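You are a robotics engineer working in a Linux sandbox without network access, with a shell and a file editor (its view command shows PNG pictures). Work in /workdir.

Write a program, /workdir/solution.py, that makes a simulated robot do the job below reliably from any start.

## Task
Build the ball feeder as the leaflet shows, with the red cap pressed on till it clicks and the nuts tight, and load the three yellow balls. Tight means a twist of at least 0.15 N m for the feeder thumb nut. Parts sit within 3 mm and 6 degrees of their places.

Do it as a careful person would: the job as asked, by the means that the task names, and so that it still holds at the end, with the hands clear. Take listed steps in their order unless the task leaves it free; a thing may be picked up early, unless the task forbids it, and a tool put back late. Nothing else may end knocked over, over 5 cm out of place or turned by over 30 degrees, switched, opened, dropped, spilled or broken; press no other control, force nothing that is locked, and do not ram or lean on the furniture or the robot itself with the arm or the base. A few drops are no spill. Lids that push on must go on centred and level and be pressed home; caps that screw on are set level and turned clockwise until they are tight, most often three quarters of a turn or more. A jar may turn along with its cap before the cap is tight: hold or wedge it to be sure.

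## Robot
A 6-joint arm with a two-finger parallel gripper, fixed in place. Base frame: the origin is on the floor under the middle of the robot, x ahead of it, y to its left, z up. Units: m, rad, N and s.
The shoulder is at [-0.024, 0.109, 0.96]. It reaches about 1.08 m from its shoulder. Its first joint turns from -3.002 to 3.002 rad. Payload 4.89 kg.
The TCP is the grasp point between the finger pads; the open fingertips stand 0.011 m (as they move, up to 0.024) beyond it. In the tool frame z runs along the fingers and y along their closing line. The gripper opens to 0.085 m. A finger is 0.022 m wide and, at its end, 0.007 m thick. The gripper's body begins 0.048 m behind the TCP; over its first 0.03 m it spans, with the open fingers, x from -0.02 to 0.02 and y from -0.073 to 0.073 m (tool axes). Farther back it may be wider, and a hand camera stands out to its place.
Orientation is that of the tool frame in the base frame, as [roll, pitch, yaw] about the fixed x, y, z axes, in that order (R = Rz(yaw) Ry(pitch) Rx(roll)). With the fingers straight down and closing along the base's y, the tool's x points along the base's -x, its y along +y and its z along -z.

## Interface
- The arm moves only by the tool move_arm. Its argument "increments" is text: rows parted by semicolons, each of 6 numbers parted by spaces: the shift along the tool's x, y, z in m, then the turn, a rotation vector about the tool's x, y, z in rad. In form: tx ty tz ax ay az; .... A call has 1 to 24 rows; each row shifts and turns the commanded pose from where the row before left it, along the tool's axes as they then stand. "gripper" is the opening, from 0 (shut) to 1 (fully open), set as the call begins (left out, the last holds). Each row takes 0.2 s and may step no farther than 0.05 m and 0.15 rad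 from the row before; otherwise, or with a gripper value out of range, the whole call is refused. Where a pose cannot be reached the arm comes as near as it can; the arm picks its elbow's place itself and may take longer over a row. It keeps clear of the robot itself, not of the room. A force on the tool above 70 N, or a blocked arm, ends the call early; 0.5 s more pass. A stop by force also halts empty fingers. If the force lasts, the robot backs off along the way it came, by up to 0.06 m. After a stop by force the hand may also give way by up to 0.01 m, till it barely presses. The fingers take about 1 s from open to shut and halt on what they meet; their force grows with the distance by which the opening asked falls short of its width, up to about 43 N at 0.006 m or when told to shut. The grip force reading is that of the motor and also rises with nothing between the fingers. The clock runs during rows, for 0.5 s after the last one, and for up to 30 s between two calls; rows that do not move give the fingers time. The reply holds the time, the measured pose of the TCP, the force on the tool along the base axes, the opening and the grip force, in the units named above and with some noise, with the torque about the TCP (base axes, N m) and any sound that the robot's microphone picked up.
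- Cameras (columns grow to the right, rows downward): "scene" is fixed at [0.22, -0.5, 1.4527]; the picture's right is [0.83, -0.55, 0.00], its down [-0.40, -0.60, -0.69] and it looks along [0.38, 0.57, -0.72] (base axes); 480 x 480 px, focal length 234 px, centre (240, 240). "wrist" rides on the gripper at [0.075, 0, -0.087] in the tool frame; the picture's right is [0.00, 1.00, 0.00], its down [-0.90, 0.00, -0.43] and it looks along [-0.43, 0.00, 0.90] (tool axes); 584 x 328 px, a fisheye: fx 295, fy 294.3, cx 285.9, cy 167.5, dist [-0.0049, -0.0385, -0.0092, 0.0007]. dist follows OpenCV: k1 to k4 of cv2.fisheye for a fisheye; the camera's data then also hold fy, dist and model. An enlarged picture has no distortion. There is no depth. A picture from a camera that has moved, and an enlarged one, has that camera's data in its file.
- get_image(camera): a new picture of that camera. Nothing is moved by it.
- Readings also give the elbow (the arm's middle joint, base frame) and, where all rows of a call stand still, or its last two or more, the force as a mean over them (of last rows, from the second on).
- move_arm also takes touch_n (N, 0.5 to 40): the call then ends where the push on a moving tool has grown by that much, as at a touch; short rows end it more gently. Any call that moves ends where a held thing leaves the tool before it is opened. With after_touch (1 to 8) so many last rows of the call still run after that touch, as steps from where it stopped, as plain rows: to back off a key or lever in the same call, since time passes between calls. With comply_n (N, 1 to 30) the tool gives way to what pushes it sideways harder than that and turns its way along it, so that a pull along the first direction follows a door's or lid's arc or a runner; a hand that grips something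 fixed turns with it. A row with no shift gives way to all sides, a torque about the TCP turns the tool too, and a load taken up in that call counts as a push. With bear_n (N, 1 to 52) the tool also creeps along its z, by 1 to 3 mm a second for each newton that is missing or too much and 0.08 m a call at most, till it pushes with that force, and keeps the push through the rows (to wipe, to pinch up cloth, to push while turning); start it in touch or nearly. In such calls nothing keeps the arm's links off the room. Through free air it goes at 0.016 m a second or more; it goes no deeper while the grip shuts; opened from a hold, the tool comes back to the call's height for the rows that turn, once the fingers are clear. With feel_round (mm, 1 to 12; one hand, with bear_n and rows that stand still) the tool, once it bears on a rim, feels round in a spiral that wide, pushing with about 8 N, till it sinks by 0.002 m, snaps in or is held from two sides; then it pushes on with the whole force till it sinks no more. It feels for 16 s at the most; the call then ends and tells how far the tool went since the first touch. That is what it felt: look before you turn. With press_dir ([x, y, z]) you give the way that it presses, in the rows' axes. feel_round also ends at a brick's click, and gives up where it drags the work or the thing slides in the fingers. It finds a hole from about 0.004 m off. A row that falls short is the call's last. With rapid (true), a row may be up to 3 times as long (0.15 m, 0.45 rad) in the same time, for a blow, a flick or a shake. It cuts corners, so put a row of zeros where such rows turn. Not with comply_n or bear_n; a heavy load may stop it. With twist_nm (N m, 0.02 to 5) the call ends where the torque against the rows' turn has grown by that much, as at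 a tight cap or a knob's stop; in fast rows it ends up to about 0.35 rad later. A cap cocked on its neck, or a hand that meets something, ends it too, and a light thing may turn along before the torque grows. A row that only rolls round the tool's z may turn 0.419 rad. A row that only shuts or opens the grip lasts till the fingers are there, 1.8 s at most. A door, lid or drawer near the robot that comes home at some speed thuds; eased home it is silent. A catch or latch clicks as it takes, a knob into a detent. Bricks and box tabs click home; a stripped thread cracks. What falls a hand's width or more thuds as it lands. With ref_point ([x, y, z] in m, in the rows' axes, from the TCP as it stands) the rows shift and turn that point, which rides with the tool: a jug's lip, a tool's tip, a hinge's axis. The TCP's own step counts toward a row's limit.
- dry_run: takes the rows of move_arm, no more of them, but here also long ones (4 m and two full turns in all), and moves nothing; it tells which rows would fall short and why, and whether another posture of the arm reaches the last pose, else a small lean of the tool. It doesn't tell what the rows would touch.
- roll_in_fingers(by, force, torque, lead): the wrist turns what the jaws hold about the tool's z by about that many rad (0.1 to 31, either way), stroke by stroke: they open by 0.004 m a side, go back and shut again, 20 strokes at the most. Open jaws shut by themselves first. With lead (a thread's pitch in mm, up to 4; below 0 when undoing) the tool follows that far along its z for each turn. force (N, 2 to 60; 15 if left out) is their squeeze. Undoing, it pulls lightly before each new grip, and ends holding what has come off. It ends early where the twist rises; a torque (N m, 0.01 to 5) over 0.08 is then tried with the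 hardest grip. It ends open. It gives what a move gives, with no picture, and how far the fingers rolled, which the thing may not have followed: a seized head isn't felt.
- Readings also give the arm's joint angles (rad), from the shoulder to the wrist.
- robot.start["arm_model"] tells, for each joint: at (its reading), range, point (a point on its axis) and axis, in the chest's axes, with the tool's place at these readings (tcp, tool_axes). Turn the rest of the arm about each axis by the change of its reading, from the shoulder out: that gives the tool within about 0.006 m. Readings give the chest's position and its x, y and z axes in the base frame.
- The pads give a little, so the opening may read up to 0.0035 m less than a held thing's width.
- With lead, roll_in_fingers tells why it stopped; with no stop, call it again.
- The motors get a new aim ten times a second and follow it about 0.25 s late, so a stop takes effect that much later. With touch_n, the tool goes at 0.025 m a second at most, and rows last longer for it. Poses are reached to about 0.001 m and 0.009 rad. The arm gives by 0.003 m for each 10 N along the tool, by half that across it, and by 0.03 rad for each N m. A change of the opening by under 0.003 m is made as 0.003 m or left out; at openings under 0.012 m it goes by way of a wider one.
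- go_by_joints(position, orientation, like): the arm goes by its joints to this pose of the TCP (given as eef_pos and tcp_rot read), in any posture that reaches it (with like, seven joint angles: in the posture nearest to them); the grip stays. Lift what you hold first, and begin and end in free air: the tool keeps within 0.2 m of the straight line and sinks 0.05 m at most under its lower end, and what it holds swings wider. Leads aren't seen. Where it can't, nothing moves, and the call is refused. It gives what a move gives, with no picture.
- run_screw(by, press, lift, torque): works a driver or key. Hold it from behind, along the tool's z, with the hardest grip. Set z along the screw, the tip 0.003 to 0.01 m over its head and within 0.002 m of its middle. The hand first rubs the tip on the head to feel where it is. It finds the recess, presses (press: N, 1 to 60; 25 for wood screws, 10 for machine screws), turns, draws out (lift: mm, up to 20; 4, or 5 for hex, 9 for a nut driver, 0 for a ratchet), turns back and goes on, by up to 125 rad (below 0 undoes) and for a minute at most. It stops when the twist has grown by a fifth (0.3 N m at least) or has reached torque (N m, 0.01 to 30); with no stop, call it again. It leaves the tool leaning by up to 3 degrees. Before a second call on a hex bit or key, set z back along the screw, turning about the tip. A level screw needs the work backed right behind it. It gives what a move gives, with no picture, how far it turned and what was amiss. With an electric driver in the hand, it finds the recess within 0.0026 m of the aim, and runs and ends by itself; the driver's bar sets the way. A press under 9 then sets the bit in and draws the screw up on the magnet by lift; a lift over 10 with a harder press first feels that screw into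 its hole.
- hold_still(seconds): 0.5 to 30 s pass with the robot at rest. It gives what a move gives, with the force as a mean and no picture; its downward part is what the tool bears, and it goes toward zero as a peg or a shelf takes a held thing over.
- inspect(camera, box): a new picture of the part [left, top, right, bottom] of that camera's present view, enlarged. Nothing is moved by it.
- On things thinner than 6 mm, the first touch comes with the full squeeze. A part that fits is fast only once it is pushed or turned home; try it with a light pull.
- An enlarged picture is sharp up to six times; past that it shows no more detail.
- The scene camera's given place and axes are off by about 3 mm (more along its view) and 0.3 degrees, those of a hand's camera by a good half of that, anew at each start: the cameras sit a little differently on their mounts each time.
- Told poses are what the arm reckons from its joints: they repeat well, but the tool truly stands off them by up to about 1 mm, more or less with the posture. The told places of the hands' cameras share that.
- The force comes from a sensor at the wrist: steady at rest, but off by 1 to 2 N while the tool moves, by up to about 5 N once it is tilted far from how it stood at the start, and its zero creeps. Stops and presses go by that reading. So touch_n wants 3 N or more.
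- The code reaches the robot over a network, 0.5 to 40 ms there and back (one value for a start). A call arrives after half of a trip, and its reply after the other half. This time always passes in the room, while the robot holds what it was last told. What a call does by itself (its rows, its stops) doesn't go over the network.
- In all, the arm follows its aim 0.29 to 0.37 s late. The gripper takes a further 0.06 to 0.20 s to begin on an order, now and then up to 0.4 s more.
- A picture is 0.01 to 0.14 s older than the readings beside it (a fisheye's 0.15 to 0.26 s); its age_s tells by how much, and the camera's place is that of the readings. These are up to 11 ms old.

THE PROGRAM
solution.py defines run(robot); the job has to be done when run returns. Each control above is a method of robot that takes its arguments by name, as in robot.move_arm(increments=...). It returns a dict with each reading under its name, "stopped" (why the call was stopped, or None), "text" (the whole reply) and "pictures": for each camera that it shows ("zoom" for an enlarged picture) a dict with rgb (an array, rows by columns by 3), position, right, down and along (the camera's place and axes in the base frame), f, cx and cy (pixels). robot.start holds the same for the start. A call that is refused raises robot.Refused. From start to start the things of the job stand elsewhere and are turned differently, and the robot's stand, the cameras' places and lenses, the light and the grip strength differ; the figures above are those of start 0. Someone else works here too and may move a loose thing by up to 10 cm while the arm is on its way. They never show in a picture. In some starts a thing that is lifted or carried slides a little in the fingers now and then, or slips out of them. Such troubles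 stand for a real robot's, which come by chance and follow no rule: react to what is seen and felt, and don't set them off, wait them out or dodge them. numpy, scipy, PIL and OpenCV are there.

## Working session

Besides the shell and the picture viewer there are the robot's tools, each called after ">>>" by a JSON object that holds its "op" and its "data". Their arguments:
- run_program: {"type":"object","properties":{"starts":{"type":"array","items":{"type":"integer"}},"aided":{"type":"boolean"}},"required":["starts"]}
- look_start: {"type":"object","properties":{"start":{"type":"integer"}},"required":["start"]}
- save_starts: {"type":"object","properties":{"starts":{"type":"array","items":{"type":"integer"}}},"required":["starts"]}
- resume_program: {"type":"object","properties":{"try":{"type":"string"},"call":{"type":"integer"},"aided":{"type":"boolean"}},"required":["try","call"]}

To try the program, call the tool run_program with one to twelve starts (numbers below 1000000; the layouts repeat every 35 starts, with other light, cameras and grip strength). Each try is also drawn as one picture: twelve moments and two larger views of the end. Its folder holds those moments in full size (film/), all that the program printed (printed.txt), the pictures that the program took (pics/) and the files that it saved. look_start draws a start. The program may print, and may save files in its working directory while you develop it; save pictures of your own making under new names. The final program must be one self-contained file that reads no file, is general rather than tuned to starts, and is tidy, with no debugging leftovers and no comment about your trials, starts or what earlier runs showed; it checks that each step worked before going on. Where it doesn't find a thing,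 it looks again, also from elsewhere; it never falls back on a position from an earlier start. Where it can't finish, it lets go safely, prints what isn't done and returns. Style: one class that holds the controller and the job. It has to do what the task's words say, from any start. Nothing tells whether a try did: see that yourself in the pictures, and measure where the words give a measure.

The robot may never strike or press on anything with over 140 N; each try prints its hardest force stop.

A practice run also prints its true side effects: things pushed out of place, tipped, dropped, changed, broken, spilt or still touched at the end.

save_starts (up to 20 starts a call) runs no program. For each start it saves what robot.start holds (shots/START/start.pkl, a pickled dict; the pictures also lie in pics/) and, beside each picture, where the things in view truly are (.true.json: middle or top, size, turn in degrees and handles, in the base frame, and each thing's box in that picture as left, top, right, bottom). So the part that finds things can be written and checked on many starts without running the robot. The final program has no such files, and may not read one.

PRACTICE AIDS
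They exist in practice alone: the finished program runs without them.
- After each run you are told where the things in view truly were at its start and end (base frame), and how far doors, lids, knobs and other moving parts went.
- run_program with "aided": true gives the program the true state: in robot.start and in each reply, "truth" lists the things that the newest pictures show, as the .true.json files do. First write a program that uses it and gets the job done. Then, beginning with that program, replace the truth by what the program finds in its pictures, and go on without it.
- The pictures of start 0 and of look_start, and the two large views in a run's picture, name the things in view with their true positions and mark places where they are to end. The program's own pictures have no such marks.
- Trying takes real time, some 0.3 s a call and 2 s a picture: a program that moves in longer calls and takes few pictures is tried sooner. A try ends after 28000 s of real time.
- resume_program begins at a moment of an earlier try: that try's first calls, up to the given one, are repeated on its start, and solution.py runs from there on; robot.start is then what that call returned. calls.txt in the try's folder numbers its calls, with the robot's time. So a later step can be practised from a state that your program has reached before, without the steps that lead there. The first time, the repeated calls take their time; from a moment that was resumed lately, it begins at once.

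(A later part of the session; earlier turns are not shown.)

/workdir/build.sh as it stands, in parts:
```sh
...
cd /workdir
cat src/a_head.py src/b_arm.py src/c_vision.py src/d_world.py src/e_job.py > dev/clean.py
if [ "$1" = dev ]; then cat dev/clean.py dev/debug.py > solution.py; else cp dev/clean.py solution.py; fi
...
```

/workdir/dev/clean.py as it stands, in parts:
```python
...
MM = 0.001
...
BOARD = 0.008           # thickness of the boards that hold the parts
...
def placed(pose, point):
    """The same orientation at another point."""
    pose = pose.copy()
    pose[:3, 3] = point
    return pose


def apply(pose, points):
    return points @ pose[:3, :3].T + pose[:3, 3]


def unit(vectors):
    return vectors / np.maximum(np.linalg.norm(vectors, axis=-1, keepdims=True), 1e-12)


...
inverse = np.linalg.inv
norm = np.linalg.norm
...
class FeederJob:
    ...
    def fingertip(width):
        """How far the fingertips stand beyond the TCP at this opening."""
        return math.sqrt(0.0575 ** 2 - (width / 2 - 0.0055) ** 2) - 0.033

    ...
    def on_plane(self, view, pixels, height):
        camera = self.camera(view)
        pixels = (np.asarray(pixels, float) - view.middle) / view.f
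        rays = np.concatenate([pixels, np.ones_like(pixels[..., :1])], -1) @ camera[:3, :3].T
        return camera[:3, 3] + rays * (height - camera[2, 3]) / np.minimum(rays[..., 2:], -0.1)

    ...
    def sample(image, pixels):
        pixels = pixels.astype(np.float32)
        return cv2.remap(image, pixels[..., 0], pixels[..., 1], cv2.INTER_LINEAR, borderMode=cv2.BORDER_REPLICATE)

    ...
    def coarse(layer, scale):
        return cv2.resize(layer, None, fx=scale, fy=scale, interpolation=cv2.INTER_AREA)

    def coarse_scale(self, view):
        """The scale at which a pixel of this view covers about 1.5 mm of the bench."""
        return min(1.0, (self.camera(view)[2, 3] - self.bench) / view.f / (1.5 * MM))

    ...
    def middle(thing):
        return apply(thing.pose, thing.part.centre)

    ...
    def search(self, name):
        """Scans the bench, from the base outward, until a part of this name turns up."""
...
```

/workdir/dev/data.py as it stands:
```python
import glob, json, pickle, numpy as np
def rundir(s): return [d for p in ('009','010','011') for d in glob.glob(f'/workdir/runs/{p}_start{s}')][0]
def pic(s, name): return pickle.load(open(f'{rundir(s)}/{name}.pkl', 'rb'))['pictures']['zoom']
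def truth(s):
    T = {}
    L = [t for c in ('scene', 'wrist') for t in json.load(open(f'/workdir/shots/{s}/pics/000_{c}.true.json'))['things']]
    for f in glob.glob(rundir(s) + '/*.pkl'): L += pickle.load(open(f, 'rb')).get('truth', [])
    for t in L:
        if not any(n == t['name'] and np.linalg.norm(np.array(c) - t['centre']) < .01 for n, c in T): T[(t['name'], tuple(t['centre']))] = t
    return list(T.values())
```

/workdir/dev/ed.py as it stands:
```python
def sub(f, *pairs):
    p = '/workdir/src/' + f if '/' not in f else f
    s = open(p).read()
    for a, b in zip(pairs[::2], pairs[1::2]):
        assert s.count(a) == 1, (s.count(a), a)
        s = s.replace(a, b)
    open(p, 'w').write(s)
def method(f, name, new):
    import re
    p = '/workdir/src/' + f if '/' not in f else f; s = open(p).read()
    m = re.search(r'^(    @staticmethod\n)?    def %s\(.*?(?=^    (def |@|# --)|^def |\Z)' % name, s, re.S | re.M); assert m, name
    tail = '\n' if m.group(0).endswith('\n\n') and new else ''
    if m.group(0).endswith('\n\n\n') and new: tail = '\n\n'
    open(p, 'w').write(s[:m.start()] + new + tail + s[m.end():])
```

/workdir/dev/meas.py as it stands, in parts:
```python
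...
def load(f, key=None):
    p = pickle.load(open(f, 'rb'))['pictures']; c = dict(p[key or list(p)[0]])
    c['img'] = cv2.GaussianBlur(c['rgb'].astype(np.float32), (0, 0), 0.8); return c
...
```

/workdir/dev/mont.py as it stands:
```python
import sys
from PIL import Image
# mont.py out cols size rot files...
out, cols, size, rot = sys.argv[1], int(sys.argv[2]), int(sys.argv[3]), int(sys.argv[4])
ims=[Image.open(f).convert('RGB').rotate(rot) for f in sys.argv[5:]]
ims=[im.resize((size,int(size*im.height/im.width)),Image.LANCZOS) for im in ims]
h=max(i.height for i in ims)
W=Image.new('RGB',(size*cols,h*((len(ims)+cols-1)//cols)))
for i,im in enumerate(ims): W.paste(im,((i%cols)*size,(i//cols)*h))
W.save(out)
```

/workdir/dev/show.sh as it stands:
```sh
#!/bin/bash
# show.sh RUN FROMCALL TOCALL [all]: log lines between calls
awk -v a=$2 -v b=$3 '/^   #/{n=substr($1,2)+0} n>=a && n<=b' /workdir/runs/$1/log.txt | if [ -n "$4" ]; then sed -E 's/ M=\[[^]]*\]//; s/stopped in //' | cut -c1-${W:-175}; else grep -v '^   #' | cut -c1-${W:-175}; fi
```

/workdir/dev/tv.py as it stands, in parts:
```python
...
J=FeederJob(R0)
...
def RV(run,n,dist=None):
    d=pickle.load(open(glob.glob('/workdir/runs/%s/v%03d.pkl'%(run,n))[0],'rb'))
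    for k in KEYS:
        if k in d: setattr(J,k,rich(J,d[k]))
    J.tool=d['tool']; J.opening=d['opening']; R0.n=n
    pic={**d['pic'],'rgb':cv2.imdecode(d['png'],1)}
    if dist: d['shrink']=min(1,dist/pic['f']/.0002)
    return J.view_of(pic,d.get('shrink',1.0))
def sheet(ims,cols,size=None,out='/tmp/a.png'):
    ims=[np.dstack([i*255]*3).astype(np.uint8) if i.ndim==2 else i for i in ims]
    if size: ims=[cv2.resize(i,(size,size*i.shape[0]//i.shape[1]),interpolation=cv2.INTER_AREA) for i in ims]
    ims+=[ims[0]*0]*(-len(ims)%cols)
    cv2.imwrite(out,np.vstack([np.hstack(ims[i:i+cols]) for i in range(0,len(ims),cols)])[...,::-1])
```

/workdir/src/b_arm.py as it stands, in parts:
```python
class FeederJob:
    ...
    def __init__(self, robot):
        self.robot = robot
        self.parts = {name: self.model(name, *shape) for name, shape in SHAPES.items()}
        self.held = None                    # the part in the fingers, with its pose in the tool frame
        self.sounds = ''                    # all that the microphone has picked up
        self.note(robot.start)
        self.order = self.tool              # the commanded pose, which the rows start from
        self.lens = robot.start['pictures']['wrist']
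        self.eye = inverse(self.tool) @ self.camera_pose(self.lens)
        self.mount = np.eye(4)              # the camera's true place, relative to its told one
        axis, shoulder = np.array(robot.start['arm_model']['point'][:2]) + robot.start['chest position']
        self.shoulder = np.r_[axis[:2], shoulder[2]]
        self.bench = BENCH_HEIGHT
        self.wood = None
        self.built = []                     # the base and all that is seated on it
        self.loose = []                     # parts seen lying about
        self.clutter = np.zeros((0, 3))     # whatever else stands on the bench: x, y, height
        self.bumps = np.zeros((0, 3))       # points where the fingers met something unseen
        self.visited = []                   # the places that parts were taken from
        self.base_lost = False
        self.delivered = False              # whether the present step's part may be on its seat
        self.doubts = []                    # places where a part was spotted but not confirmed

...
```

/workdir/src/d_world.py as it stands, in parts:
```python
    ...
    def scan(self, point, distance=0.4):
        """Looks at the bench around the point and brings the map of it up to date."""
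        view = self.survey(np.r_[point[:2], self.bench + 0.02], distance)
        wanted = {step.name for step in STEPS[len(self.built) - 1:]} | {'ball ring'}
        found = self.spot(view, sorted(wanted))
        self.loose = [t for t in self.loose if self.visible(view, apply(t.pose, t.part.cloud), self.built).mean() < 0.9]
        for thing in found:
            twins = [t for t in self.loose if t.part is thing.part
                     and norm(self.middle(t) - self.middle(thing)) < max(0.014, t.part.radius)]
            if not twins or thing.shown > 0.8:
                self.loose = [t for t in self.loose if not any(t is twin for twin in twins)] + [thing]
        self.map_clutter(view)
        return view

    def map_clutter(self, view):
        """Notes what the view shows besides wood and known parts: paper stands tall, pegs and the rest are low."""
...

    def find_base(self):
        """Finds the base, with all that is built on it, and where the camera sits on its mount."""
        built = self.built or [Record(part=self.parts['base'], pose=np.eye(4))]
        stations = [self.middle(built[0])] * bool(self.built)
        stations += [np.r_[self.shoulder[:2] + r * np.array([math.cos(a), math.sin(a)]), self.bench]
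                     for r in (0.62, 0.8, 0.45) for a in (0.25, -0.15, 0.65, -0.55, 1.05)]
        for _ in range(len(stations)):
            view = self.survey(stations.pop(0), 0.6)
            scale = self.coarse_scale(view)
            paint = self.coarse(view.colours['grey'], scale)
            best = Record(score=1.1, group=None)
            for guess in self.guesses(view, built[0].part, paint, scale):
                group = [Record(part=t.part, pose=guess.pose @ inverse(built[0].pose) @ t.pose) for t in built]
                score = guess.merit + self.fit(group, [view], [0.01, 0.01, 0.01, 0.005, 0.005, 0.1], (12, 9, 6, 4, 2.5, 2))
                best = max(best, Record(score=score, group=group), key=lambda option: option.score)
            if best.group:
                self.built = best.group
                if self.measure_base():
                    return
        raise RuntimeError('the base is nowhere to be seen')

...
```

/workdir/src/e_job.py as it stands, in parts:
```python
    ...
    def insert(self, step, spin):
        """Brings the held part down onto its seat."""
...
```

View /tmp/a.png

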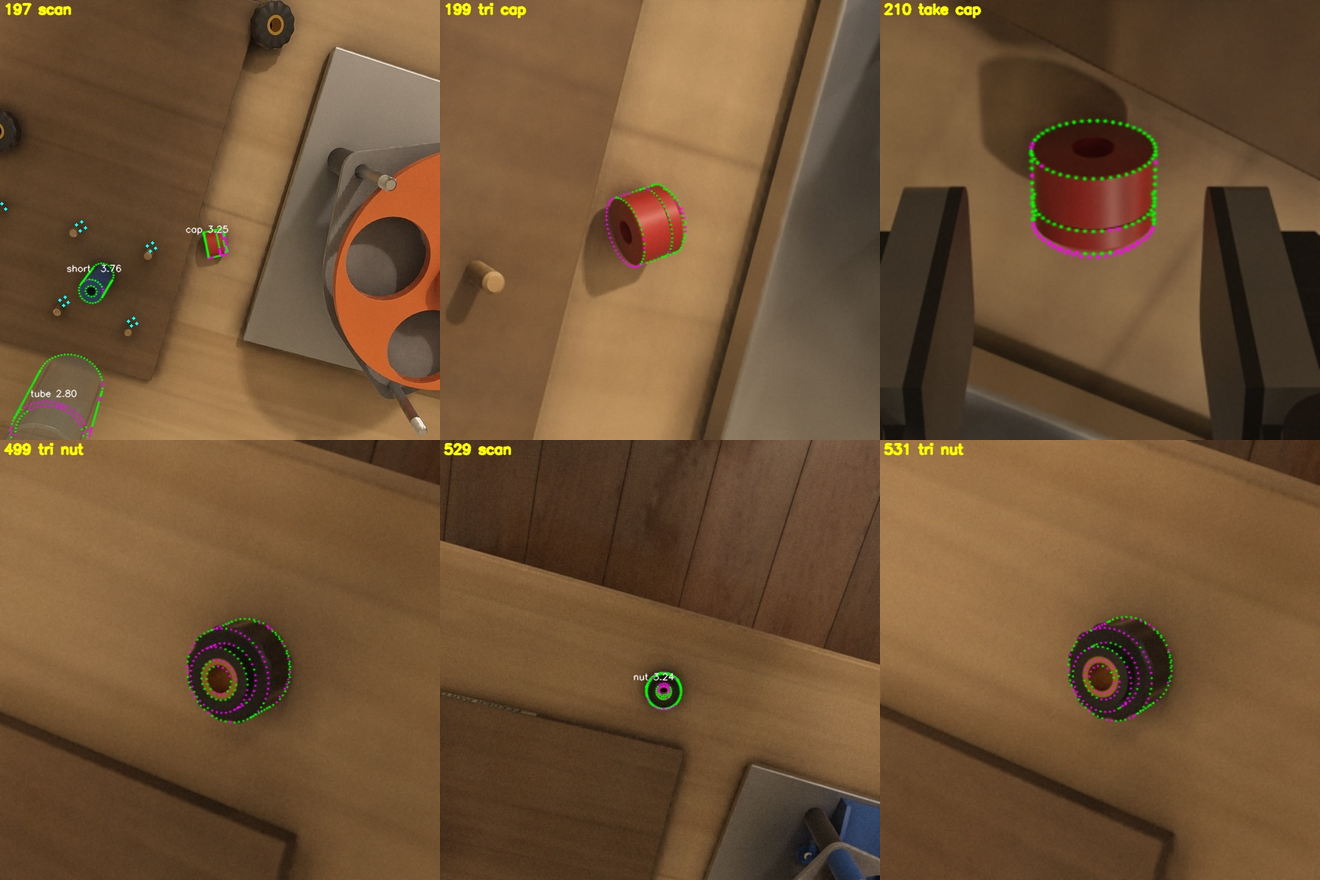

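```bash
cd /workdir; grep -n -E "^(STEP|MISHAP)" runs/022_start49/log.txt | head -12; grep -B9 "MISHAP the long spacer slipped" runs/022_start49/log.txt | sed -E 's/ M=\[[^]]*\]//' | cut -c1-200; dev/show.sh 022_start49 75 200 | grep -E "tri|plan|MISH|fit" | head -24; python3 - <<'E'
import json,glob,collections
d=collections.defaultdict(set)
for f in glob.glob('/workdir/shots/*/pics/*.true.json'):
    j=json.load(open(f)); T=j if isinstance(j,list) else j.get('things',j)
    for t in T:
        if 'board' in t['name'] or 'leaflet' in t['name']: d[t['name']].add(tuple(t['size']))
print(dict(d))
E
```

```text
20:STEP 0 chute after call 20 wall 82
53:STEP 1 motor after call 48 wall 153
83:STEP 2 long spacer after call 73 wall 206
110:STEP 3 long spacer after call 95 wall 264
127:MISHAP the long spacer slipped out of the fingers
129:STEP 3 long spacer after call 110 wall 296
157:STEP 4 long spacer after call 133 wall 356
171:MISHAP a finger met something beside the long spacer
173:STEP 4 long spacer after call 145 wall 386
235:MISHAP the fingers did not close on the long spacer
237:STEP 4 long spacer after call 198 wall 524
254:MISHAP the long spacer slipped out of the fingers
   #102 t197 move {'touch_n': 5} n=13 p=[781.6  52.2 850.4] F=[0.3, -1.0, 0.6] w=24.8 g=0  
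  fit take long spacer view 103 share 0.95 like 2.79 moved [-0.26 -0.16 -0.  ] [ 0.   -0.01  0.32] 
   #104 t198 move  n=1 p=[781.3  51.4 850.4] F=[0.6, -0.9, 0.6] w=24.8 g=0  
  align 1 calls, miss [-0.54 -0.24 -0.95] [-0.43  1.18  2.19]
   #105 t200 move {'touch_n': 4} n=9 p=[784.1  51.6 826. ] F=[0.5, 0.1, 0.3] w=24.8 g=0  
   #106 t202 move {'gripper': 0.0} n=2 p=[784.1  51.6 826. ] F=[0.5, 0.0, 0.4] w=14.8 g=23  
   #107 t204 move  n=5 p=[784.7  51.4 851.3] F=[0.8, -0.6, -0.2] w=14.8 g=22  
   #108 t206 move  n=8 p=[784.   51.1 978.9] F=[0.5, -0.4, 0.1] w=0.0 g=19 stopped in row 8: the held thing left the tool; the commanded pose is now the measured one {'heard': 'thud'}
   #109 t207 hold {'seconds': 0.6} n=1 p=[784.   51.1 978.8] F=[0.4, -0.5, 0.2] w=0.0 g=18  
MISHAP the long spacer slipped out of the fingers
--
   #205 t383 move {'touch_n': 5} n=13 p=[579.1  42.8 792.1] F=[1.6, -3.4, 1.3] w=25.2 g=0  
  fit take long spacer view 206 share 0.96 like 2.90 moved [ 1.31 -1.22 -0.  ] [ 0.01  0.01 -0.02] 
   #207 t384 move  n=1 p=[579.7  41.8 792.1] F=[1.0, -3.5, 1.3] w=25.2 g=0  
  align 0 calls, miss [-0.18  0.09 -1.09] [ 1.34 -0.52  6.88]
   #208 t387 move {'touch_n': 4} n=8 p=[587.9  33.9 776.8] F=[1.8, -3.2, 0.4] w=25.2 g=0  
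   #209 t388 move {'gripper': 0.0} n=2 p=[587.9  33.9 776.8] F=[2.1, -3.3, 0.5] w=14.0 g=23  
   #210 t390 move  n=5 p=[587.4  33.8 801.9] F=[0.8, -2.7, -0.2] w=14.0 g=22  
   #211 t392 move  n=8 p=[587.9  33.9 931.2] F=[1.4, -3.6, -0.5] w=0.0 g=17 stopped in row 8: the held thing left the tool; the commanded pose is now the measured one {'heard': 'thud'}
   #212 t393 hold {'seconds': 0.6} n=1 p=[587.9  33.9 931.2] F=[1.7, -3.6, -0.5] w=0.0 g=17  {'heard': 'thud, thud'}
MISHAP the long spacer slipped out of the fingers
  tri long spacer True view 77 mid [786.24   0.97 778.94] foot 8.2 tilt 0.0 like 2.78 views 75 77 0.4s
  plan long spacer 0.9s cost 0.65 width 15 take [-0.77 -7.96 -5.49] put [-0.03 -8.   -0.01]
  fit take long spacer view 80 share 0.88 like 2.74 moved [-0.03 -0.1  -0.  ] [ 0.   -0.02  0.45] 
  fit check_base base view 88 share 0.82  moved [ 0.05 -0.07  0.07] [-0.    0.   -0.06] 
  fit seated long spacer view 95 share 0.96 like 2.73 moved [-0.63 -0.25 -0.07] [-0.03 -0.22  0.35] 
  tri long spacer True view 99 mid [786.4   50.88 778.94] foot 8.2 tilt 0.0 like 2.85 views 97 99 0.4s
  plan long spacer 1.0s cost 0.58 width 15 take [-0.71 -7.97 -5.1 ] put [-0.03 -8.   -0.06]
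  fit take long spacer view 103 share 0.95 like 2.79 moved [-0.26 -0.16 -0.  ] [ 0.   -0.01  0.32] 
MISHAP the long spacer slipped out of the fingers
  tri long spacer True view 114 mid [786.16 -49.26 778.94] foot 8.2 tilt 0.0 like 2.80 views 112 114 0.4s
  plan long spacer 1.0s cost 0.71 width 15 take [-7.34  3.19 66.53] put [-2.09  7.73 14.93]
  fit take long spacer view 118 share 0.81 like 2.65 moved [-0.08  0.29 -0.  ] [0.01 0.   0.25] 
  fit check_base base view 126 share 0.82  moved [-0.32 -0.17  0.17] [-0.    0.    0.07] 
  fit seated long spacer view 133 share 0.91 like 2.54 moved [ 0.31 -0.33 -0.04] [-0.01 -0.09  0.18] 
  tri long spacer True view 137 mid [856.75  66.56 747.55] foot 0.2 tilt 89.9 like 2.59 views 135 137 0.4s
  plan long spacer 0.3s cost 8.34 width 15 take [ -8.94 -36.49 -38.89] put [ 38.87  38.89 -45.01]
  fit take long spacer view 141 share 0.85 like 2.63 moved [-0.54  0.1  -0.01] [0.01 0.01 0.25] 
MISHAP a finger met something beside the long spacer
  tri long spacer True view 149 mid [856.96  66.26 747.45] foot 0.2 tilt 90.0 like 2.68 views 147 149 0.4s
  plan long spacer 0.1s None
  tri long spacer True view 166 mid [856.9   66.28 747.4 ] foot 0.2 tilt 90.0 like 2.72 views 164 166 0.4s
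  plan long spacer 0.2s None
  plan long spacer 0.7s cost 2.06 width 15 take [ -0.    -0.   -33.97] put [ -0.  -0. -45.]
  fit take long spacer view 170 share 0.70 like 2.62 moved [ 0.29  0.26 -0.  ] [ 0.    0.   -0.01] 
{}
```

```bash
cd /workdir; for f in runs/022_*/log.txt; do python3 - $f <<'E'
import sys,re,numpy as np
for l in open(sys.argv[1]):
    m=re.match(r'  inhand (.*) view (\d+) like (\S+) moved \[(.*?)\] \[(.*?)\] (\w+)',l)
    if m:
        a=np.array(m[4].split(),float); b=np.array(m[5].split(),float)
        if np.linalg.norm(a[[0,2]])>2.5 or abs(b[1])>2 or float(m[3])<1.9: print(sys.argv[1][9:16],m[1],m[2],m[3],a,b,m[6])
E
done; grep -B7 "MISHAP the ball slipped" runs/022_start44/log.txt | sed -E 's/ M=\[[^]]*\]//' | cut -c1-200;  grep -h -B3 -E "MISHAP (the fingers did not|a finger)" runs/022_start{36,53,54,49}/log.txt | sed -E 's/ M=\[[^]]*\]//' | cut -c1-130; python3 -c "
import json;j=json.load(open('/workdir/shots/0/pics/000_scene.true.json'));print(str(j)[:300])"
```

```text
start36 cap 220 2.20 [-1.6   1.01  2.1 ] [-0.01 -1.62 -0.01] True
start36 short spacer 250 2.49 [-1.62 -0.87  3.68] [-0.09  0.98  0.02] True
start36 tube 316 2.46 [-1.42 -1.05  3.02] [-0.64 -0.24 -0.89] True
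start36 nut 521 2.20 [ 2.44  0.57 -2.09] [ 0.15 -0.03 -0.13] True
start36 ball 618 1.81 [-0.02  0.12  0.02] [-0. -0. -0.] True
start36 ball 621 1.86 [-0.07 -0.15 -0.17] [ 0. -0.  0.] True
start36 ball 646 1.99 [-0.92  0.47  1.66] [-0.   -2.29 -0.  ] True
start36 ball 671 1.72 [-0.08  0.11 -0.27] [0. 0. 0.] True
start36 ball 674 2.06 [-0.94 -0.96  0.52] [-0.    2.29  0.  ] True
start42 cap 221 2.13 [-1.55  0.29  2.32] [ 0.01 -1.35 -0.04] True
start42 short spacer 308 2.51 [-0.58  1.68 -0.19] [ 0.1  -6.39 -1.45] True
start42 ball 498 1.81 [-0.07  0.12 -0.34] [-0.  0. -0.] True
start42 ball 501 2.17 [-3.28  0.56  4.8 ] [ -0.   -17.18  -0.  ] True
start42 ball 525 1.96 [-1.25  0.54  0.55] [-0.   -6.87 -0.  ] True
start42 ball 551 1.96 [-0.98  0.99  0.45] [-0.   -6.88 -0.  ] True
start44 cap 232 2.40 [-0.35  0.07  3.11] [-0.04 -0.06 -0.02] True
start44 tube 445 1.70 [0.22 0.71 3.49] [-0.   -0.14 -0.26] True
start44 tube 448 1.81 [-0.01  0.03 -0.06] [ 0.19 -0.41  0.2 ] True
start44 ball 521 1.73 [-0.04  0.57 -0.11] [-0.  0. -0.] True
start44 ball 524 2.09 [-1.16  0.65  0.59] [ 0.   -2.29  0.  ] True
start44 ball 545 1.86 [-0.08  0.08 -0.28] [-0. -0. -0.] True
start44 ball 569 1.94 [-3.35  0.94  6.49] [-0.  -2.3 -0. ] True
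start51 ball 523 1.97 [-1.13  0.41  0.52] [-0.   -2.29 -0.  ] True
start51 ball 526 2.19 [-3.01  0.67  6.34] [ 0.   -6.72  0.  ] True
start51 ball 548 2.08 [-2.36  0.54  4.86] [ -0.   -11.46  -0.  ] True
start51 ball 551 2.16 [-2.67  0.23  5.08] [ 0.    2.28 -0.  ] True
start51 ball 573 2.09 [-2.39  1.03  4.62] [ -0.   -11.46   0.  ] True
start51 ball 576 2.18 [-1.89 -0.15  4.01] [-0.   -2.25  0.  ] True
start53 cap 234 2.40 [-0.45 -0.27  2.78] [ 0.02  0.   -0.04] True
start54 nut 470 2.19 [0.   0.99 3.01] [ 0.06  0.17 -2.62] True
start54 nut 473 1.79 [ 0.   -0.52 -0.01] [ 0.05 -0.    0.72] True
start54 nut 575 2.52 [-1.39 -0.14  5.97] [ 0.   -0.74 -0.04] True
start54 ball 649 2.08 [-1.6   0.6   2.52] [-0.   2.3 -0. ] True
start54 ball 680 2.06 [-4.11  0.5   8.26] [-0.   -1.69 -0.01] True
start54 ball 707 2.01 [-1.66  0.1   2.21] [-0.   -2.29  0.  ] True
  fit take ball view 501 share 1.00 like 2.89 moved [ 0.   -0.51 -0.  ] [-0.  0.  0.] 
   #502 t1271 move  n=1 p=[747.2  52.5 826.6] F=[-0.3, 0.5, 0.2] w=50.4 g=0  
  align 1 calls, miss [ 0.24 -0.2  -1.12] [-3.59  2.    1.59]
   #503 t1274 move {'touch_n': 4} n=12 p=[747.3  52.9 786.7] F=[-0.4, -0.2, 0.7] w=50.4 g=0  
   #504 t1275 move {'gripper': 0.44} n=2 p=[747.3  52.9 786.7] F=[-0.2, -0.2, 0.7] w=38.0 g=2  
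   #505 t1277 move  n=5 p=[747.3  52.4 811.2] F=[-0.1, 0.2, -0.2] w=38.0 g=1  
   #506 t1279 move  n=8 p=[746.9  52.5 939. ] F=[-0.3, 0.1, -0.2] w=38.0 g=2  
MISHAP the ball slipped out of the fingers
   #340 t587 move {'gripper': 0.0} n=2 p=[ 772.1 -186.6  770.3] F=[-0.9, -2.3, 0.7] w=0.0 g=33  
   #341 t589 move {'gripper': 0.29} n=2 p=[ 772.1 -186.6  770.3] F=[-0.7, -2.1, -0.3] w=24.9 g=0  
   #342 t590 move  n=3 p=[ 756.9 -181.6  784.8] F=[-0.6, -1.8, -0.9] w=24.9 g=0  
MISHAP the fingers did not close on the short spacer
--
   #353 t611 move {'gripper': 0.0} n=2 p=[ 782.8 -205.3  774.7] F=[-3.0, -2.2, 5.0] w=0.0 g=30  
   #354 t613 move {'gripper': 0.29} n=2 p=[ 782.6 -205.3  774.7] F=[-1.1, -1.1, -0.4] w=24.9 g=0  
   #355 t614 move  n=3 p=[ 772.8 -211.5  788.8] F=[-1.0, -0.6, -0.4] w=24.9 g=0  
MISHAP the fingers did not close on the short spacer
--
   #491 t1131 move {'gripper': 0.0} n=2 p=[527.9  35.5 779.8] F=[0.4, 4.6, 11.4] w=15.6 g=40  
   #492 t1133 move {'gripper': 0.39} n=2 p=[527.8  35.5 779.4] F=[1.1, 0.0, 0.9] w=33.7 g=0  
   #493 t1134 move  n=3 p=[535.3  36.1 800.3] F=[0.8, -0.8, 0.6] w=34.1 g=0  
MISHAP the fingers did not close on the nut
--
  align 0 calls, miss [-0.63 -0.24 -4.67] [-7.58 -1.16 -1.89]
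   #192 t333 move {'touch_n': 4} n=8 p=[631.5 551.9 787.2] F=[0.2, 0.9, 0.3] w=33.8 g=0  
   #193 t334 move  n=3 p=[631.6 551.9 810.3] F=[0.8, 0.5, 0.6] w=33.8 g=0  
MISHAP a finger met something beside the pocket disc
--
  align 3 calls, miss [0.31 0.03 0.07] [-5.78 -1.39 -0.36]
   #432 t1041 move {'touch_n': 4} n=11 p=[ 464.  -180.5  771.1] F=[-0.4, -0.4, 0.8] w=34.1 g=0 stopped in row 11: the force on the
   #433 t1042 move  n=3 p=[ 463.6 -180.7  800.8] F=[0.0, -0.1, -0.9] w=34.1 g=0  
MISHAP a finger met something beside the nut
--
  align 1 calls, miss [0.16 0.69 0.51] [ 0.88 -0.25  2.02]
   #143 t267 move {'touch_n': 4} n=8 p=[821.6  81.7 777.3] F=[2.1, -5.3, 1.4] w=25.2 g=0 stopped in row 7: the force on the tool  
   #144 t268 move  n=2 p=[811.9  84.2 788.4] F=[2.6, -4.4, 0.0] w=25.2 g=0  
MISHAP a finger met something beside the long spacer
--
   #195 t364 move {'gripper': 0.0} n=2 p=[581.9  37.5 779.2] F=[0.2, -3.1, 4.2] w=0.0 g=14  
   #196 t366 move {'gripper': 0.29} n=2 p=[581.8  37.5 779.3] F=[1.6, -3.6, 0.2] w=24.8 g=0  
   #197 t367 move  n=2 p=[574.4  44.7 792.4] F=[1.1, -3.5, 0.5] w=24.8 g=0  
MISHAP the fingers did not close on the long spacer
{'time_s': 0.0, 'things': [{'name': 'feeder base', 'centre': [0.605, 0.154, 0.809], 'size': [0.19, 0.176, 0.138], 'yaw': -96.0, 'tilt': 0, 'foot_top_z': [0.74, 0.878], 'box': [205, 192, 259, 247]}, {'name': 'gear motor', 'centre': [0.678, 0.539, 0.801], 'size': [0.035, 0.035, 0.107], 'yaw': -78.0, '
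```

```bash
cd /workdir; dev/show.sh 022_start53 187 192 1; dev/show.sh 022_start36 332 355 1 | grep -E "tri|plan|fit|align|touch|gripper': 0.0"; dev/show.sh 022_start36 484 491 1 | grep -E "tri|plan|fit|align|touch|gripper': 0.0"; dev/show.sh 022_start49 186 195 1 | grep -E "tri|plan|fit|align|touch|gripper': 0.0"; grep "seated ball" runs/022_start{54,51}/log.txt | cut -c1-130
```

```text
   #188 t325 move  n=1 p=[646.1 466.7 937.3] F=[0.6, -1.0, 0.8] w=85.3 g=0  
   #189 t327 move {'gripper': 0.4} n=7 p=[631.3 551.4 859.5] F=[1.6, 1.8, 0.3] w=33.8 g=0  
   #190 t330 move {'touch_n': 5} n=13 p=[631.8 552.  809.6] F=[1.2, 0.8, 1.0] w=33.8 g=0  
  fit take pocket disc view 191 share 0.88 like 2.38 moved [-0.45  0.17 -0.01] [-0.   -0.02  0.01] 
  align 0 calls, miss [-0.63 -0.24 -4.67] [-7.58 -1.16 -1.89]
   #192 t333 move {'touch_n': 4} n=8 p=[631.5 551.9 787.2] F=[0.2, 0.9, 0.3] w=33.8 g=0  
   #336 t582 move {'touch_n': 5} n=13 p=[ 754.  -181.8  785.3] F=[-0.5, -2.0, 0.0] w=24.4 g=0  
  fit take short spacer view 337 share 0.77 like 2.67 moved [ 0.46 -0.33 -0.  ] [ 0.    0.   -0.26] 
  align 1 calls, miss [0.09 0.35 0.21] [ 2.   -1.57  0.75]
   #339 t586 move {'touch_n': 4} n=8 p=[ 772.3 -186.7  770. ] F=[-1.2, -2.1, -0.1] w=24.4 g=0  
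   #340 t587 move {'gripper': 0.0} n=2 p=[ 772.1 -186.6  770.3] F=[-0.9, -2.3, 0.7] w=0.0 g=33  
  tri short spacer True view 347 mid [ 808.02 -191.47  747.89] foot 0.2 tilt 90.0 like 2.76 views 345 347 0.4s
  plan short spacer 0.4s cost 4.32 width 15 take [  22.26  -30.43 -168.86] put [  0.13 -55.04   0.18]
   #350 t607 move {'touch_n': 5} n=13 p=[ 772.9 -211.5  788.3] F=[-1.1, -1.1, -0.1] w=24.9 g=0  
  fit take short spacer view 351 share 0.76 like 2.64 moved [-0.17 -0.07  0.  ] [ 0.   -0.    0.08] 
  align 0 calls, miss [-0.02 -0.16 -0.06] [ 1.6  -3.11  4.48]
   #352 t609 move {'touch_n': 4} n=8 p=[ 783.1 -204.1  772.1] F=[-1.0, -1.0, 0.0] w=24.9 g=0  
   #353 t611 move {'gripper': 0.0} n=2 p=[ 782.8 -205.3  774.7] F=[-3.0, -2.2, 5.0] w=0.0 g=30  
   #487 t1126 move {'touch_n': 5} n=13 p=[536.6  36.5 800. ] F=[0.8, 0.2, 1.1] w=34.1 g=0  
  fit take nut view 488 share 0.31 like 1.90 moved [-0.56  0.12  0.  ] [ 0.   -0.    0.06] 
  align 1 calls, miss [ 0.15  0.52 -0.53] [-1.32 -0.81  4.53]
   #490 t1129 move {'touch_n': 4} n=9 p=[527.1  33.9 775.9] F=[1.0, -0.3, 1.0] w=34.1 g=0  
   #491 t1131 move {'gripper': 0.0} n=2 p=[527.9  35.5 779.8] F=[0.4, 4.6, 11.4] w=15.6 g=40  
  tri long spacer True view 189 mid [612.45   5.94 755.5 ] foot 8.2 tilt 90.0 like 2.69 views 187 189 0.4s
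  plan long spacer 0.5s cost 3.56 width 15 take [-25.11 -24.38 -45.84] put [ 38.87  38.89 -45.01]
   #192 t360 move {'touch_n': 5} n=13 p=[574.2  45.1 792.6] F=[0.5, -3.2, 1.0] w=25.2 g=0  
  fit take long spacer view 193 share 0.95 like 2.85 moved [-0.64  0.39 -0.01] [0.01 0.01 0.1 ] 
  align 0 calls, miss [-0.08  0.   -0.  ] [ 3.7  -0.5   4.33]
   #194 t362 move {'touch_n': 4} n=8 p=[582.2  37.3 777.6] F=[0.8, -2.9, 0.4] w=25.2 g=0  
   #195 t364 move {'gripper': 0.0} n=2 p=[581.9  37.5 779.2] F=[0.2, -3.1, 4.2] w=0.0 g=14  
runs/022_start54/log.txt:  fit seated ball view 660 share 0.47 like 1.62 moved [-0.53 -0.38  0.  ] [0. 0. 0.] 
runs/022_start54/log.txt:  fit seated ball view 662 share 0.45 like 1.59 moved [-0.39 -0.41 -0.01] [-0. -0. -0.] 
runs/022_start54/log.txt:  fit seated ball view 665 share 0.49 like 1.72 moved [-0.32 -0.3  -0.01] [-0. -0. -0.] 
runs/022_start54/log.txt:  fit seated ball view 667 share 0.53 like 1.72 moved [-0.53 -0.11 -0.01] [-0.  0.  0.] 
runs/022_start54/log.txt:  fit seated ball view 693 share 0.85 like 2.72 moved [1.44 0.08 0.01] [ 0. -0. -0.] 
runs/022_start54/log.txt:  fit seated ball view 718 share 0.79 like 1.94 moved [-0.67 -1.12  0.01] [-0. -0. -0.] 
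runs/022_start51/log.txt:  fit seated ball view 534 share 0.65 like 1.85 moved [ 0.65 -2.02  0.03] [0. 0. 0.] 
runs/022_start51/log.txt:  fit seated ball view 559 share 0.98 like 2.74 moved [-0.81 -1.25  0.04] [0. 0. 0.] 
runs/022_start51/log.txt:  fit seated ball view 583 share 0.95 like 2.11 moved [ 0.18  1.03 -0.02] [0. 0. 0.] 
```

```bash
cd /workdir; R=runs/022_start; dev/show.sh 022_start36 484 487 | grep -E "tri|plan" ; python3 dev/mont.py /tmp/a.png 4 370 0 ${R}44/d507_*.jpg ${R}36/d618_*.jpg ${R}54/d660_*.jpg ${R}54/d718_*.jpg ${R}36/d337_*.jpg ${R}36/d351_*.jpg ${R}36/d488_*.jpg ${R}49/d193_*.jpg; python3 - <<'E'
import json,glob,collections
d=collections.defaultdict(set)
for f in glob.glob('/workdir/shots/*/pics/*.true.json'):
    for t in json.load(open(f))['things']:
        if 'board' in t['name'] or 'leaflet' in t['name']: d[t['name']].add(tuple(t['size']))
print(dict(d))
E
```

```text
{}Traceback (most recent call last):
  File "/workdir/dev/mont.py", line 5, in <module>
    ims=[Image.open(f).convert('RGB').rotate(rot) for f in sys.argv[5:]]
         ~~~~~~~~~~^^^
    fp = builtins.open(filename, "rb")
FileNotFoundError: [Errno 2] No such file or directory: 'runs/022_start44/d507_*.jpg'
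```

View /tmp/a.png

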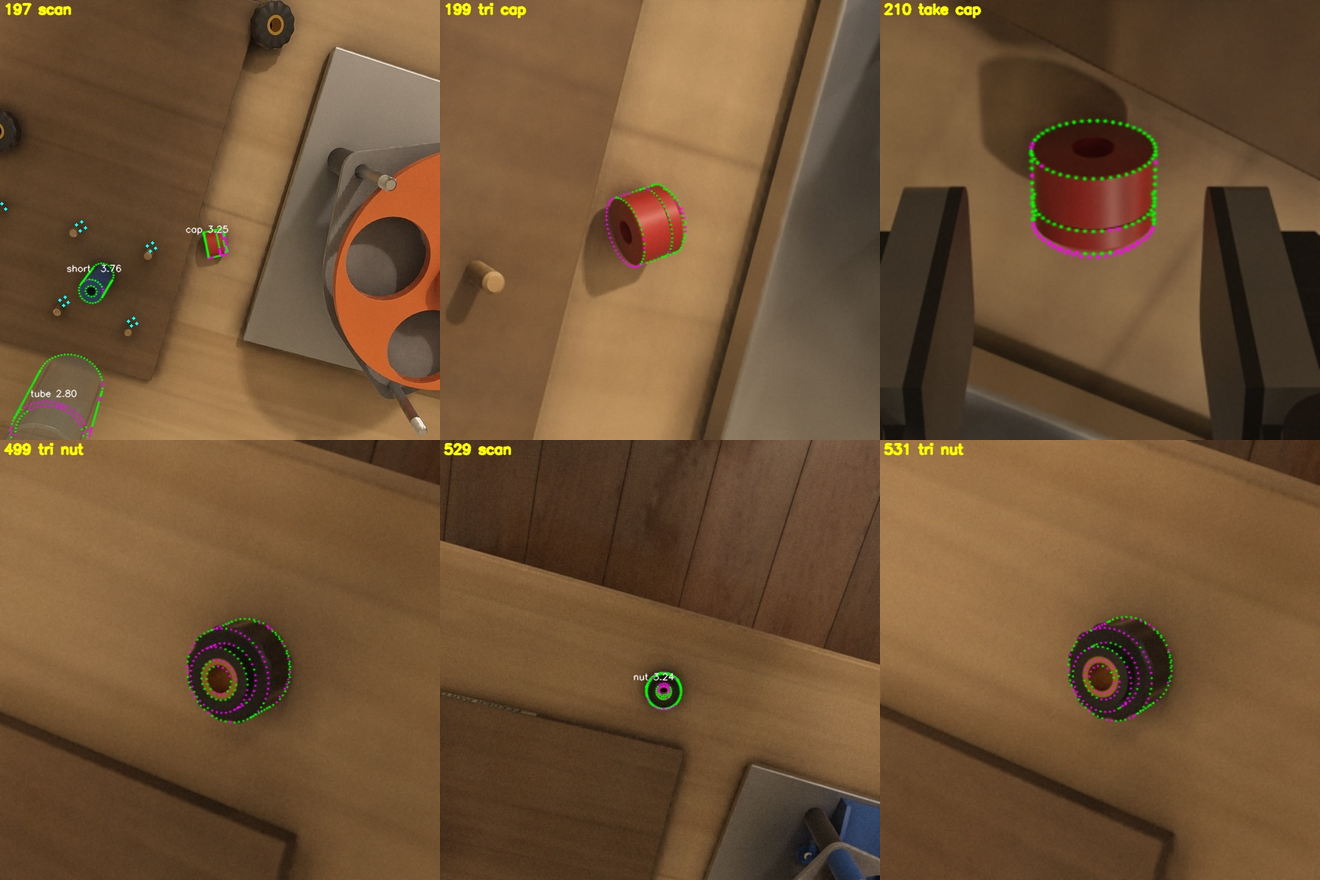

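```bash
cd /workdir; R=runs/022_start; dev/show.sh 022_start36 478 487 | grep -E "tri|plan" ; python3 - <<'E'
import pickle,cv2
d=pickle.load(open('/workdir/runs/022_start44/v507.pkl','rb')); cv2.imwrite('/tmp/b507.jpg',cv2.imdecode(d['png'],1)[...,::-1])
E
python3 dev/mont.py /tmp/a.png 4 370 0 /tmp/b507.jpg ${R}36/d618_*.jpg ${R}54/d660_*.jpg ${R}54/d718_*.jpg ${R}36/d337_*.jpg ${R}36/d351_*.jpg ${R}36/d488_*.jpg ${R}49/d193_*.jpg && echo ok
```

```text
  tri nut True view 484 mid [525.82  33.45 751.75] foot 1.3 tilt 164.5 like 2.06 views 482 484 0.8s
  plan nut 0.0s None
  plan nut 0.1s None
  plan nut 0.1s cost 1.83 width 24 take [-5.55 18.65 16.59] put [  9.06  33.81 -15.  ]
ok
```

View /tmp/a.png

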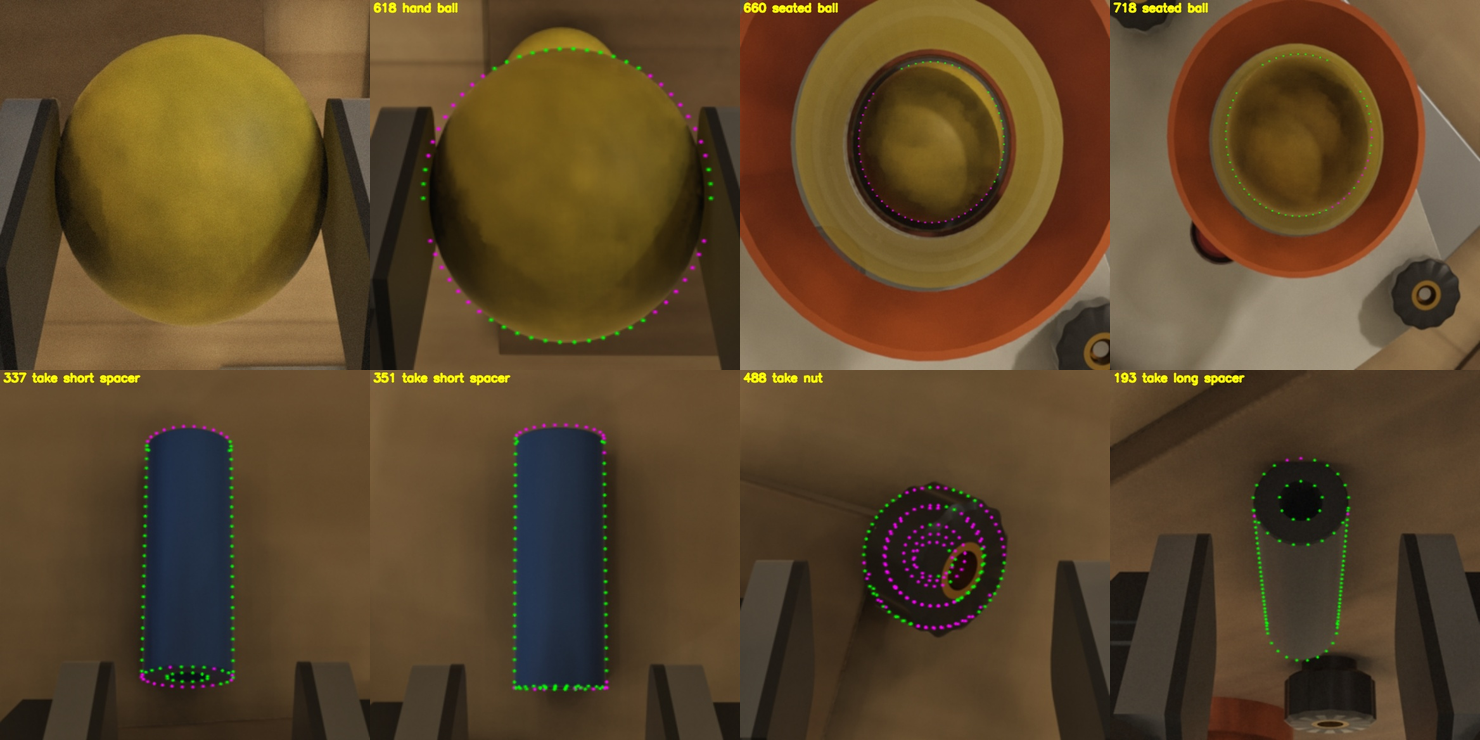

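```bash
cd /workdir; dev/show.sh 022_start36 325 336 | grep -E "tri|plan"; dev/show.sh 022_start53 178 188 1 | grep -E "out of|short" | cut -c1-260; grep -h "out of reach" runs/022_*/log.txt | wc -l; sed -n '339,340p;352,353p' runs/022_start36/calls.txt | cut -c1-100; cat > /tmp/t.py <<'E'
exec(open('/workdir/dev/tv.py').read())
import re
def case(run,nv,ncall,mid):
    v=RV(run,nv); l=[l for l in open('/workdir/runs/%s/log.txt'%run) if l.startswith('   #%d '%ncall)][0]
    p=np.array(re.search(r'p=\[(.*?)\]',l)[1].split(),float)*MM; T=placed(J.tool,p)
    t=min(J.loose,key=lambda t:norm(J.middle(t)-np.array(mid)*MM)); a=apply(inverse(T)@t.pose,np.array([[0,0,0],[0,0,t.part.height]]))
    tip=J.fingertip(.015); d=unit(a[1]-a[0]); 
    cs=apply(T,np.array([(x,y,tip) for x in(-.011,.011) for y in (-.0205,-.0075,.0075,.0205)]))
    print(run,ncall,'axis ends in tool',a[0]*1000,a[1]*1000,'tip %.1f'%(tip*1000),'depth at x=-11,+11:',[round(1000*(tip-(a[0]+d*(x-a[0][0])/d[0])[2]),1) for x in(-.011,.011)],'corner z',(cs[:,2]-J.bench)*1000)
case('022_start36',337,339,(801,-194,747)); case('022_start36',351,352,(808,-191,747)); case('022_start49',193,194,(612,6,755)); case('022_start49',206,208,(612,6,755)); case('021_start0',281,285,(472,46,747))
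E
python3 /tmp/t.py
```

```text
  tri short spacer True view 332 mid [ 800.34 -194.7   747.9 ] foot 0.2 tilt 90.0 like 2.72 views 330 332 0.6s
  plan short spacer 0.6s cost 4.95 width 15 take [ -16.12  -44.06 -179.35] put [  0.09 -45.04   0.18]
0
339 585.7 s move_arm
340 587.4 s move_arm
352 608.9 s move_arm
353 610.8 s move_arm
022_start36 339 axis ends in tool [19.22 -0.95 51.13] [-10.56  -0.75  21.51] tip 24.5 depth at x=-11,+11: [np.float64(3.4), np.float64(-18.5)] corner z [ 0.22  3.61  7.53 10.92 15.22 18.61 22.52 25.91]
022_start36 352 axis ends in tool [25.59  0.92 48.  ] [-8.87  1.08 24.  ] tip 24.5 depth at x=-11,+11: [np.float64(2.0), np.float64(-13.4)] corner z [11.71  8.35  4.48  1.13 23.84 20.48 16.61 13.26]
022_start49 194 axis ends in tool [-48.28   0.11  60.98] [ 2.43 -0.04 25.31] tip 24.5 depth at x=-11,+11: [np.float64(-10.3), np.float64(5.2)] corner z [24.04 24.   23.96 23.92 11.38 11.34 11.3  11.26]
022_start49 208 axis ends in tool [-45.59  -0.11  59.9 ] [ 5.18 -0.56 24.32] tip 24.5 depth at x=-11,+11: [np.float64(-11.2), np.float64(4.2)] corner z [23.32 23.31 23.29 23.27 10.58 10.56 10.54 10.52]
021_start0 285 axis ends in tool [-28.91   0.59  44.89] [ 5.44  0.51 20.73] tip 24.5 depth at x=-11,+11: [np.float64(-7.8), np.float64(7.6)] corner z [14.08 14.07 14.06 14.06  1.42  1.41  1.41  1.4 ]
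```

```bash
cd /workdir; cp -r src src_022
cat > /tmp/e.py <<'E'
import sys; sys.path.insert(0,'/workdir/dev')
from ed import *
sub('d_world.py',"        self.map_clutter(view)\n        return view\n","        self.map_clutter(view)\n        self.map_boards(view)\n        return view\n",
"    def find_base(self):",'''    def map_boards(self, view):
        """Notes a strip of board behind each straight edge between light wood and dark."""
        scale = self.coarse_scale(view)
        light = self.coarse(view.light, scale)
        wood = ndimage.binary_erosion(self.coarse(view.foreign, scale) < 0.5)
        edges = cv2.Canny(np.uint8(np.clip(170 + 100 * light, 0, 255)), 25, 45) * wood
        lines = cv2.HoughLinesP(edges, 1, math.pi / 360, 20, minLineLength=25, maxLineGap=30)
        self.boards = []
        for ends in [] if lines is None else lines.reshape(-1, 2, 2):
            along = np.linspace(*ends, int(norm(ends[1] - ends[0])))
            across = unit(ends[1] - ends[0])[::-1] * [1, -1]
            sides = along + np.array([-9, -3, 3, 9])[:, None, None] * across
            tones = self.sample(light, sides)
            rise = np.where(self.sample(np.float32(wood), sides).min(0) > 0.5, tones[2:] - tones[:2], np.nan)
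            rise = np.where(rise[0] * rise[1] > 0, np.minimum(*abs(rise)) * np.sign(rise[0]), 0 * rise[0])
            sign = np.sign(np.nansum(rise))
            good = np.flatnonzero(ndimage.binary_opening(sign * rise > 0.17, np.ones(3)))
            if len(good) > max(15, 0.5 * np.isfinite(rise).sum()):
                pixels = np.array([along[good[0]], along[good[-1]], along[good[0]] - sign * 9 * across])
                first, last, inner = self.on_plane(view, (pixels + 0.5) / scale - 0.5, self.bench + BOARD)[:, :2]
                inward = unit(last - first)[::-1] * [1, -1]
                self.boards.append((first, np.array([last - first, 0.05 * inward * np.sign(inward @ (inner - first))])))

    def ground(self, points):
        """The height of the bench or a board under each point, within the part of it that was scanned last."""
        heights = np.full(len(points), self.bench)
        for corner, sides in self.boards:
            local = (points[:, :2] - corner) @ unit(sides).T
            heights[((local > -1.5 * MM) & (local < norm(sides, axis=1) + 1.5 * MM)).all(1)] = self.bench + BOARD
        return heights

    def find_base(self):''')
sub('b_arm.py',"        self.bumps = np.zeros((0, 3)) ","        self.boards = []                    # strips along the boards' edges: a corner and two sides\n        self.bumps = np.zeros((0, 3)) ")
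E
python3 /tmp/e.py; ./build.sh dev; cat > /tmp/t.py <<'E'
exec(open('/workdir/dev/tv.py').read())
ims=[]
for run,n in (('022_start46',197),('022_start53',529),('022_start36',482),('022_start36',330),('022_start49',135),('021_start7',275),('021_start13',380),('021_start0',264),('021_start15',359),('022_start49',187),('022_start42',141),('022_start54',425)):
    n=min((int(f[-12:-9]) for f in glob.glob('/workdir/runs/%s/d*_scan.jpg'%run)),key=lambda k:abs(k-n))
    v=RV(run,n); J.map_boards(v); im=v.rgb.copy(); pix=np.argwhere(np.ones(im.shape[:2]))[:,::-1]
    g=(J.ground(J.on_plane(v,pix,J.bench+BOARD))>J.bench+.001).reshape(im.shape[:2]); im[g]=im[g]*[.7,1,1.6]
    ims.append(im)
sheet(ims,4,370)
E
python3 /tmp/t.py
```

```text
1637 solution.py
```

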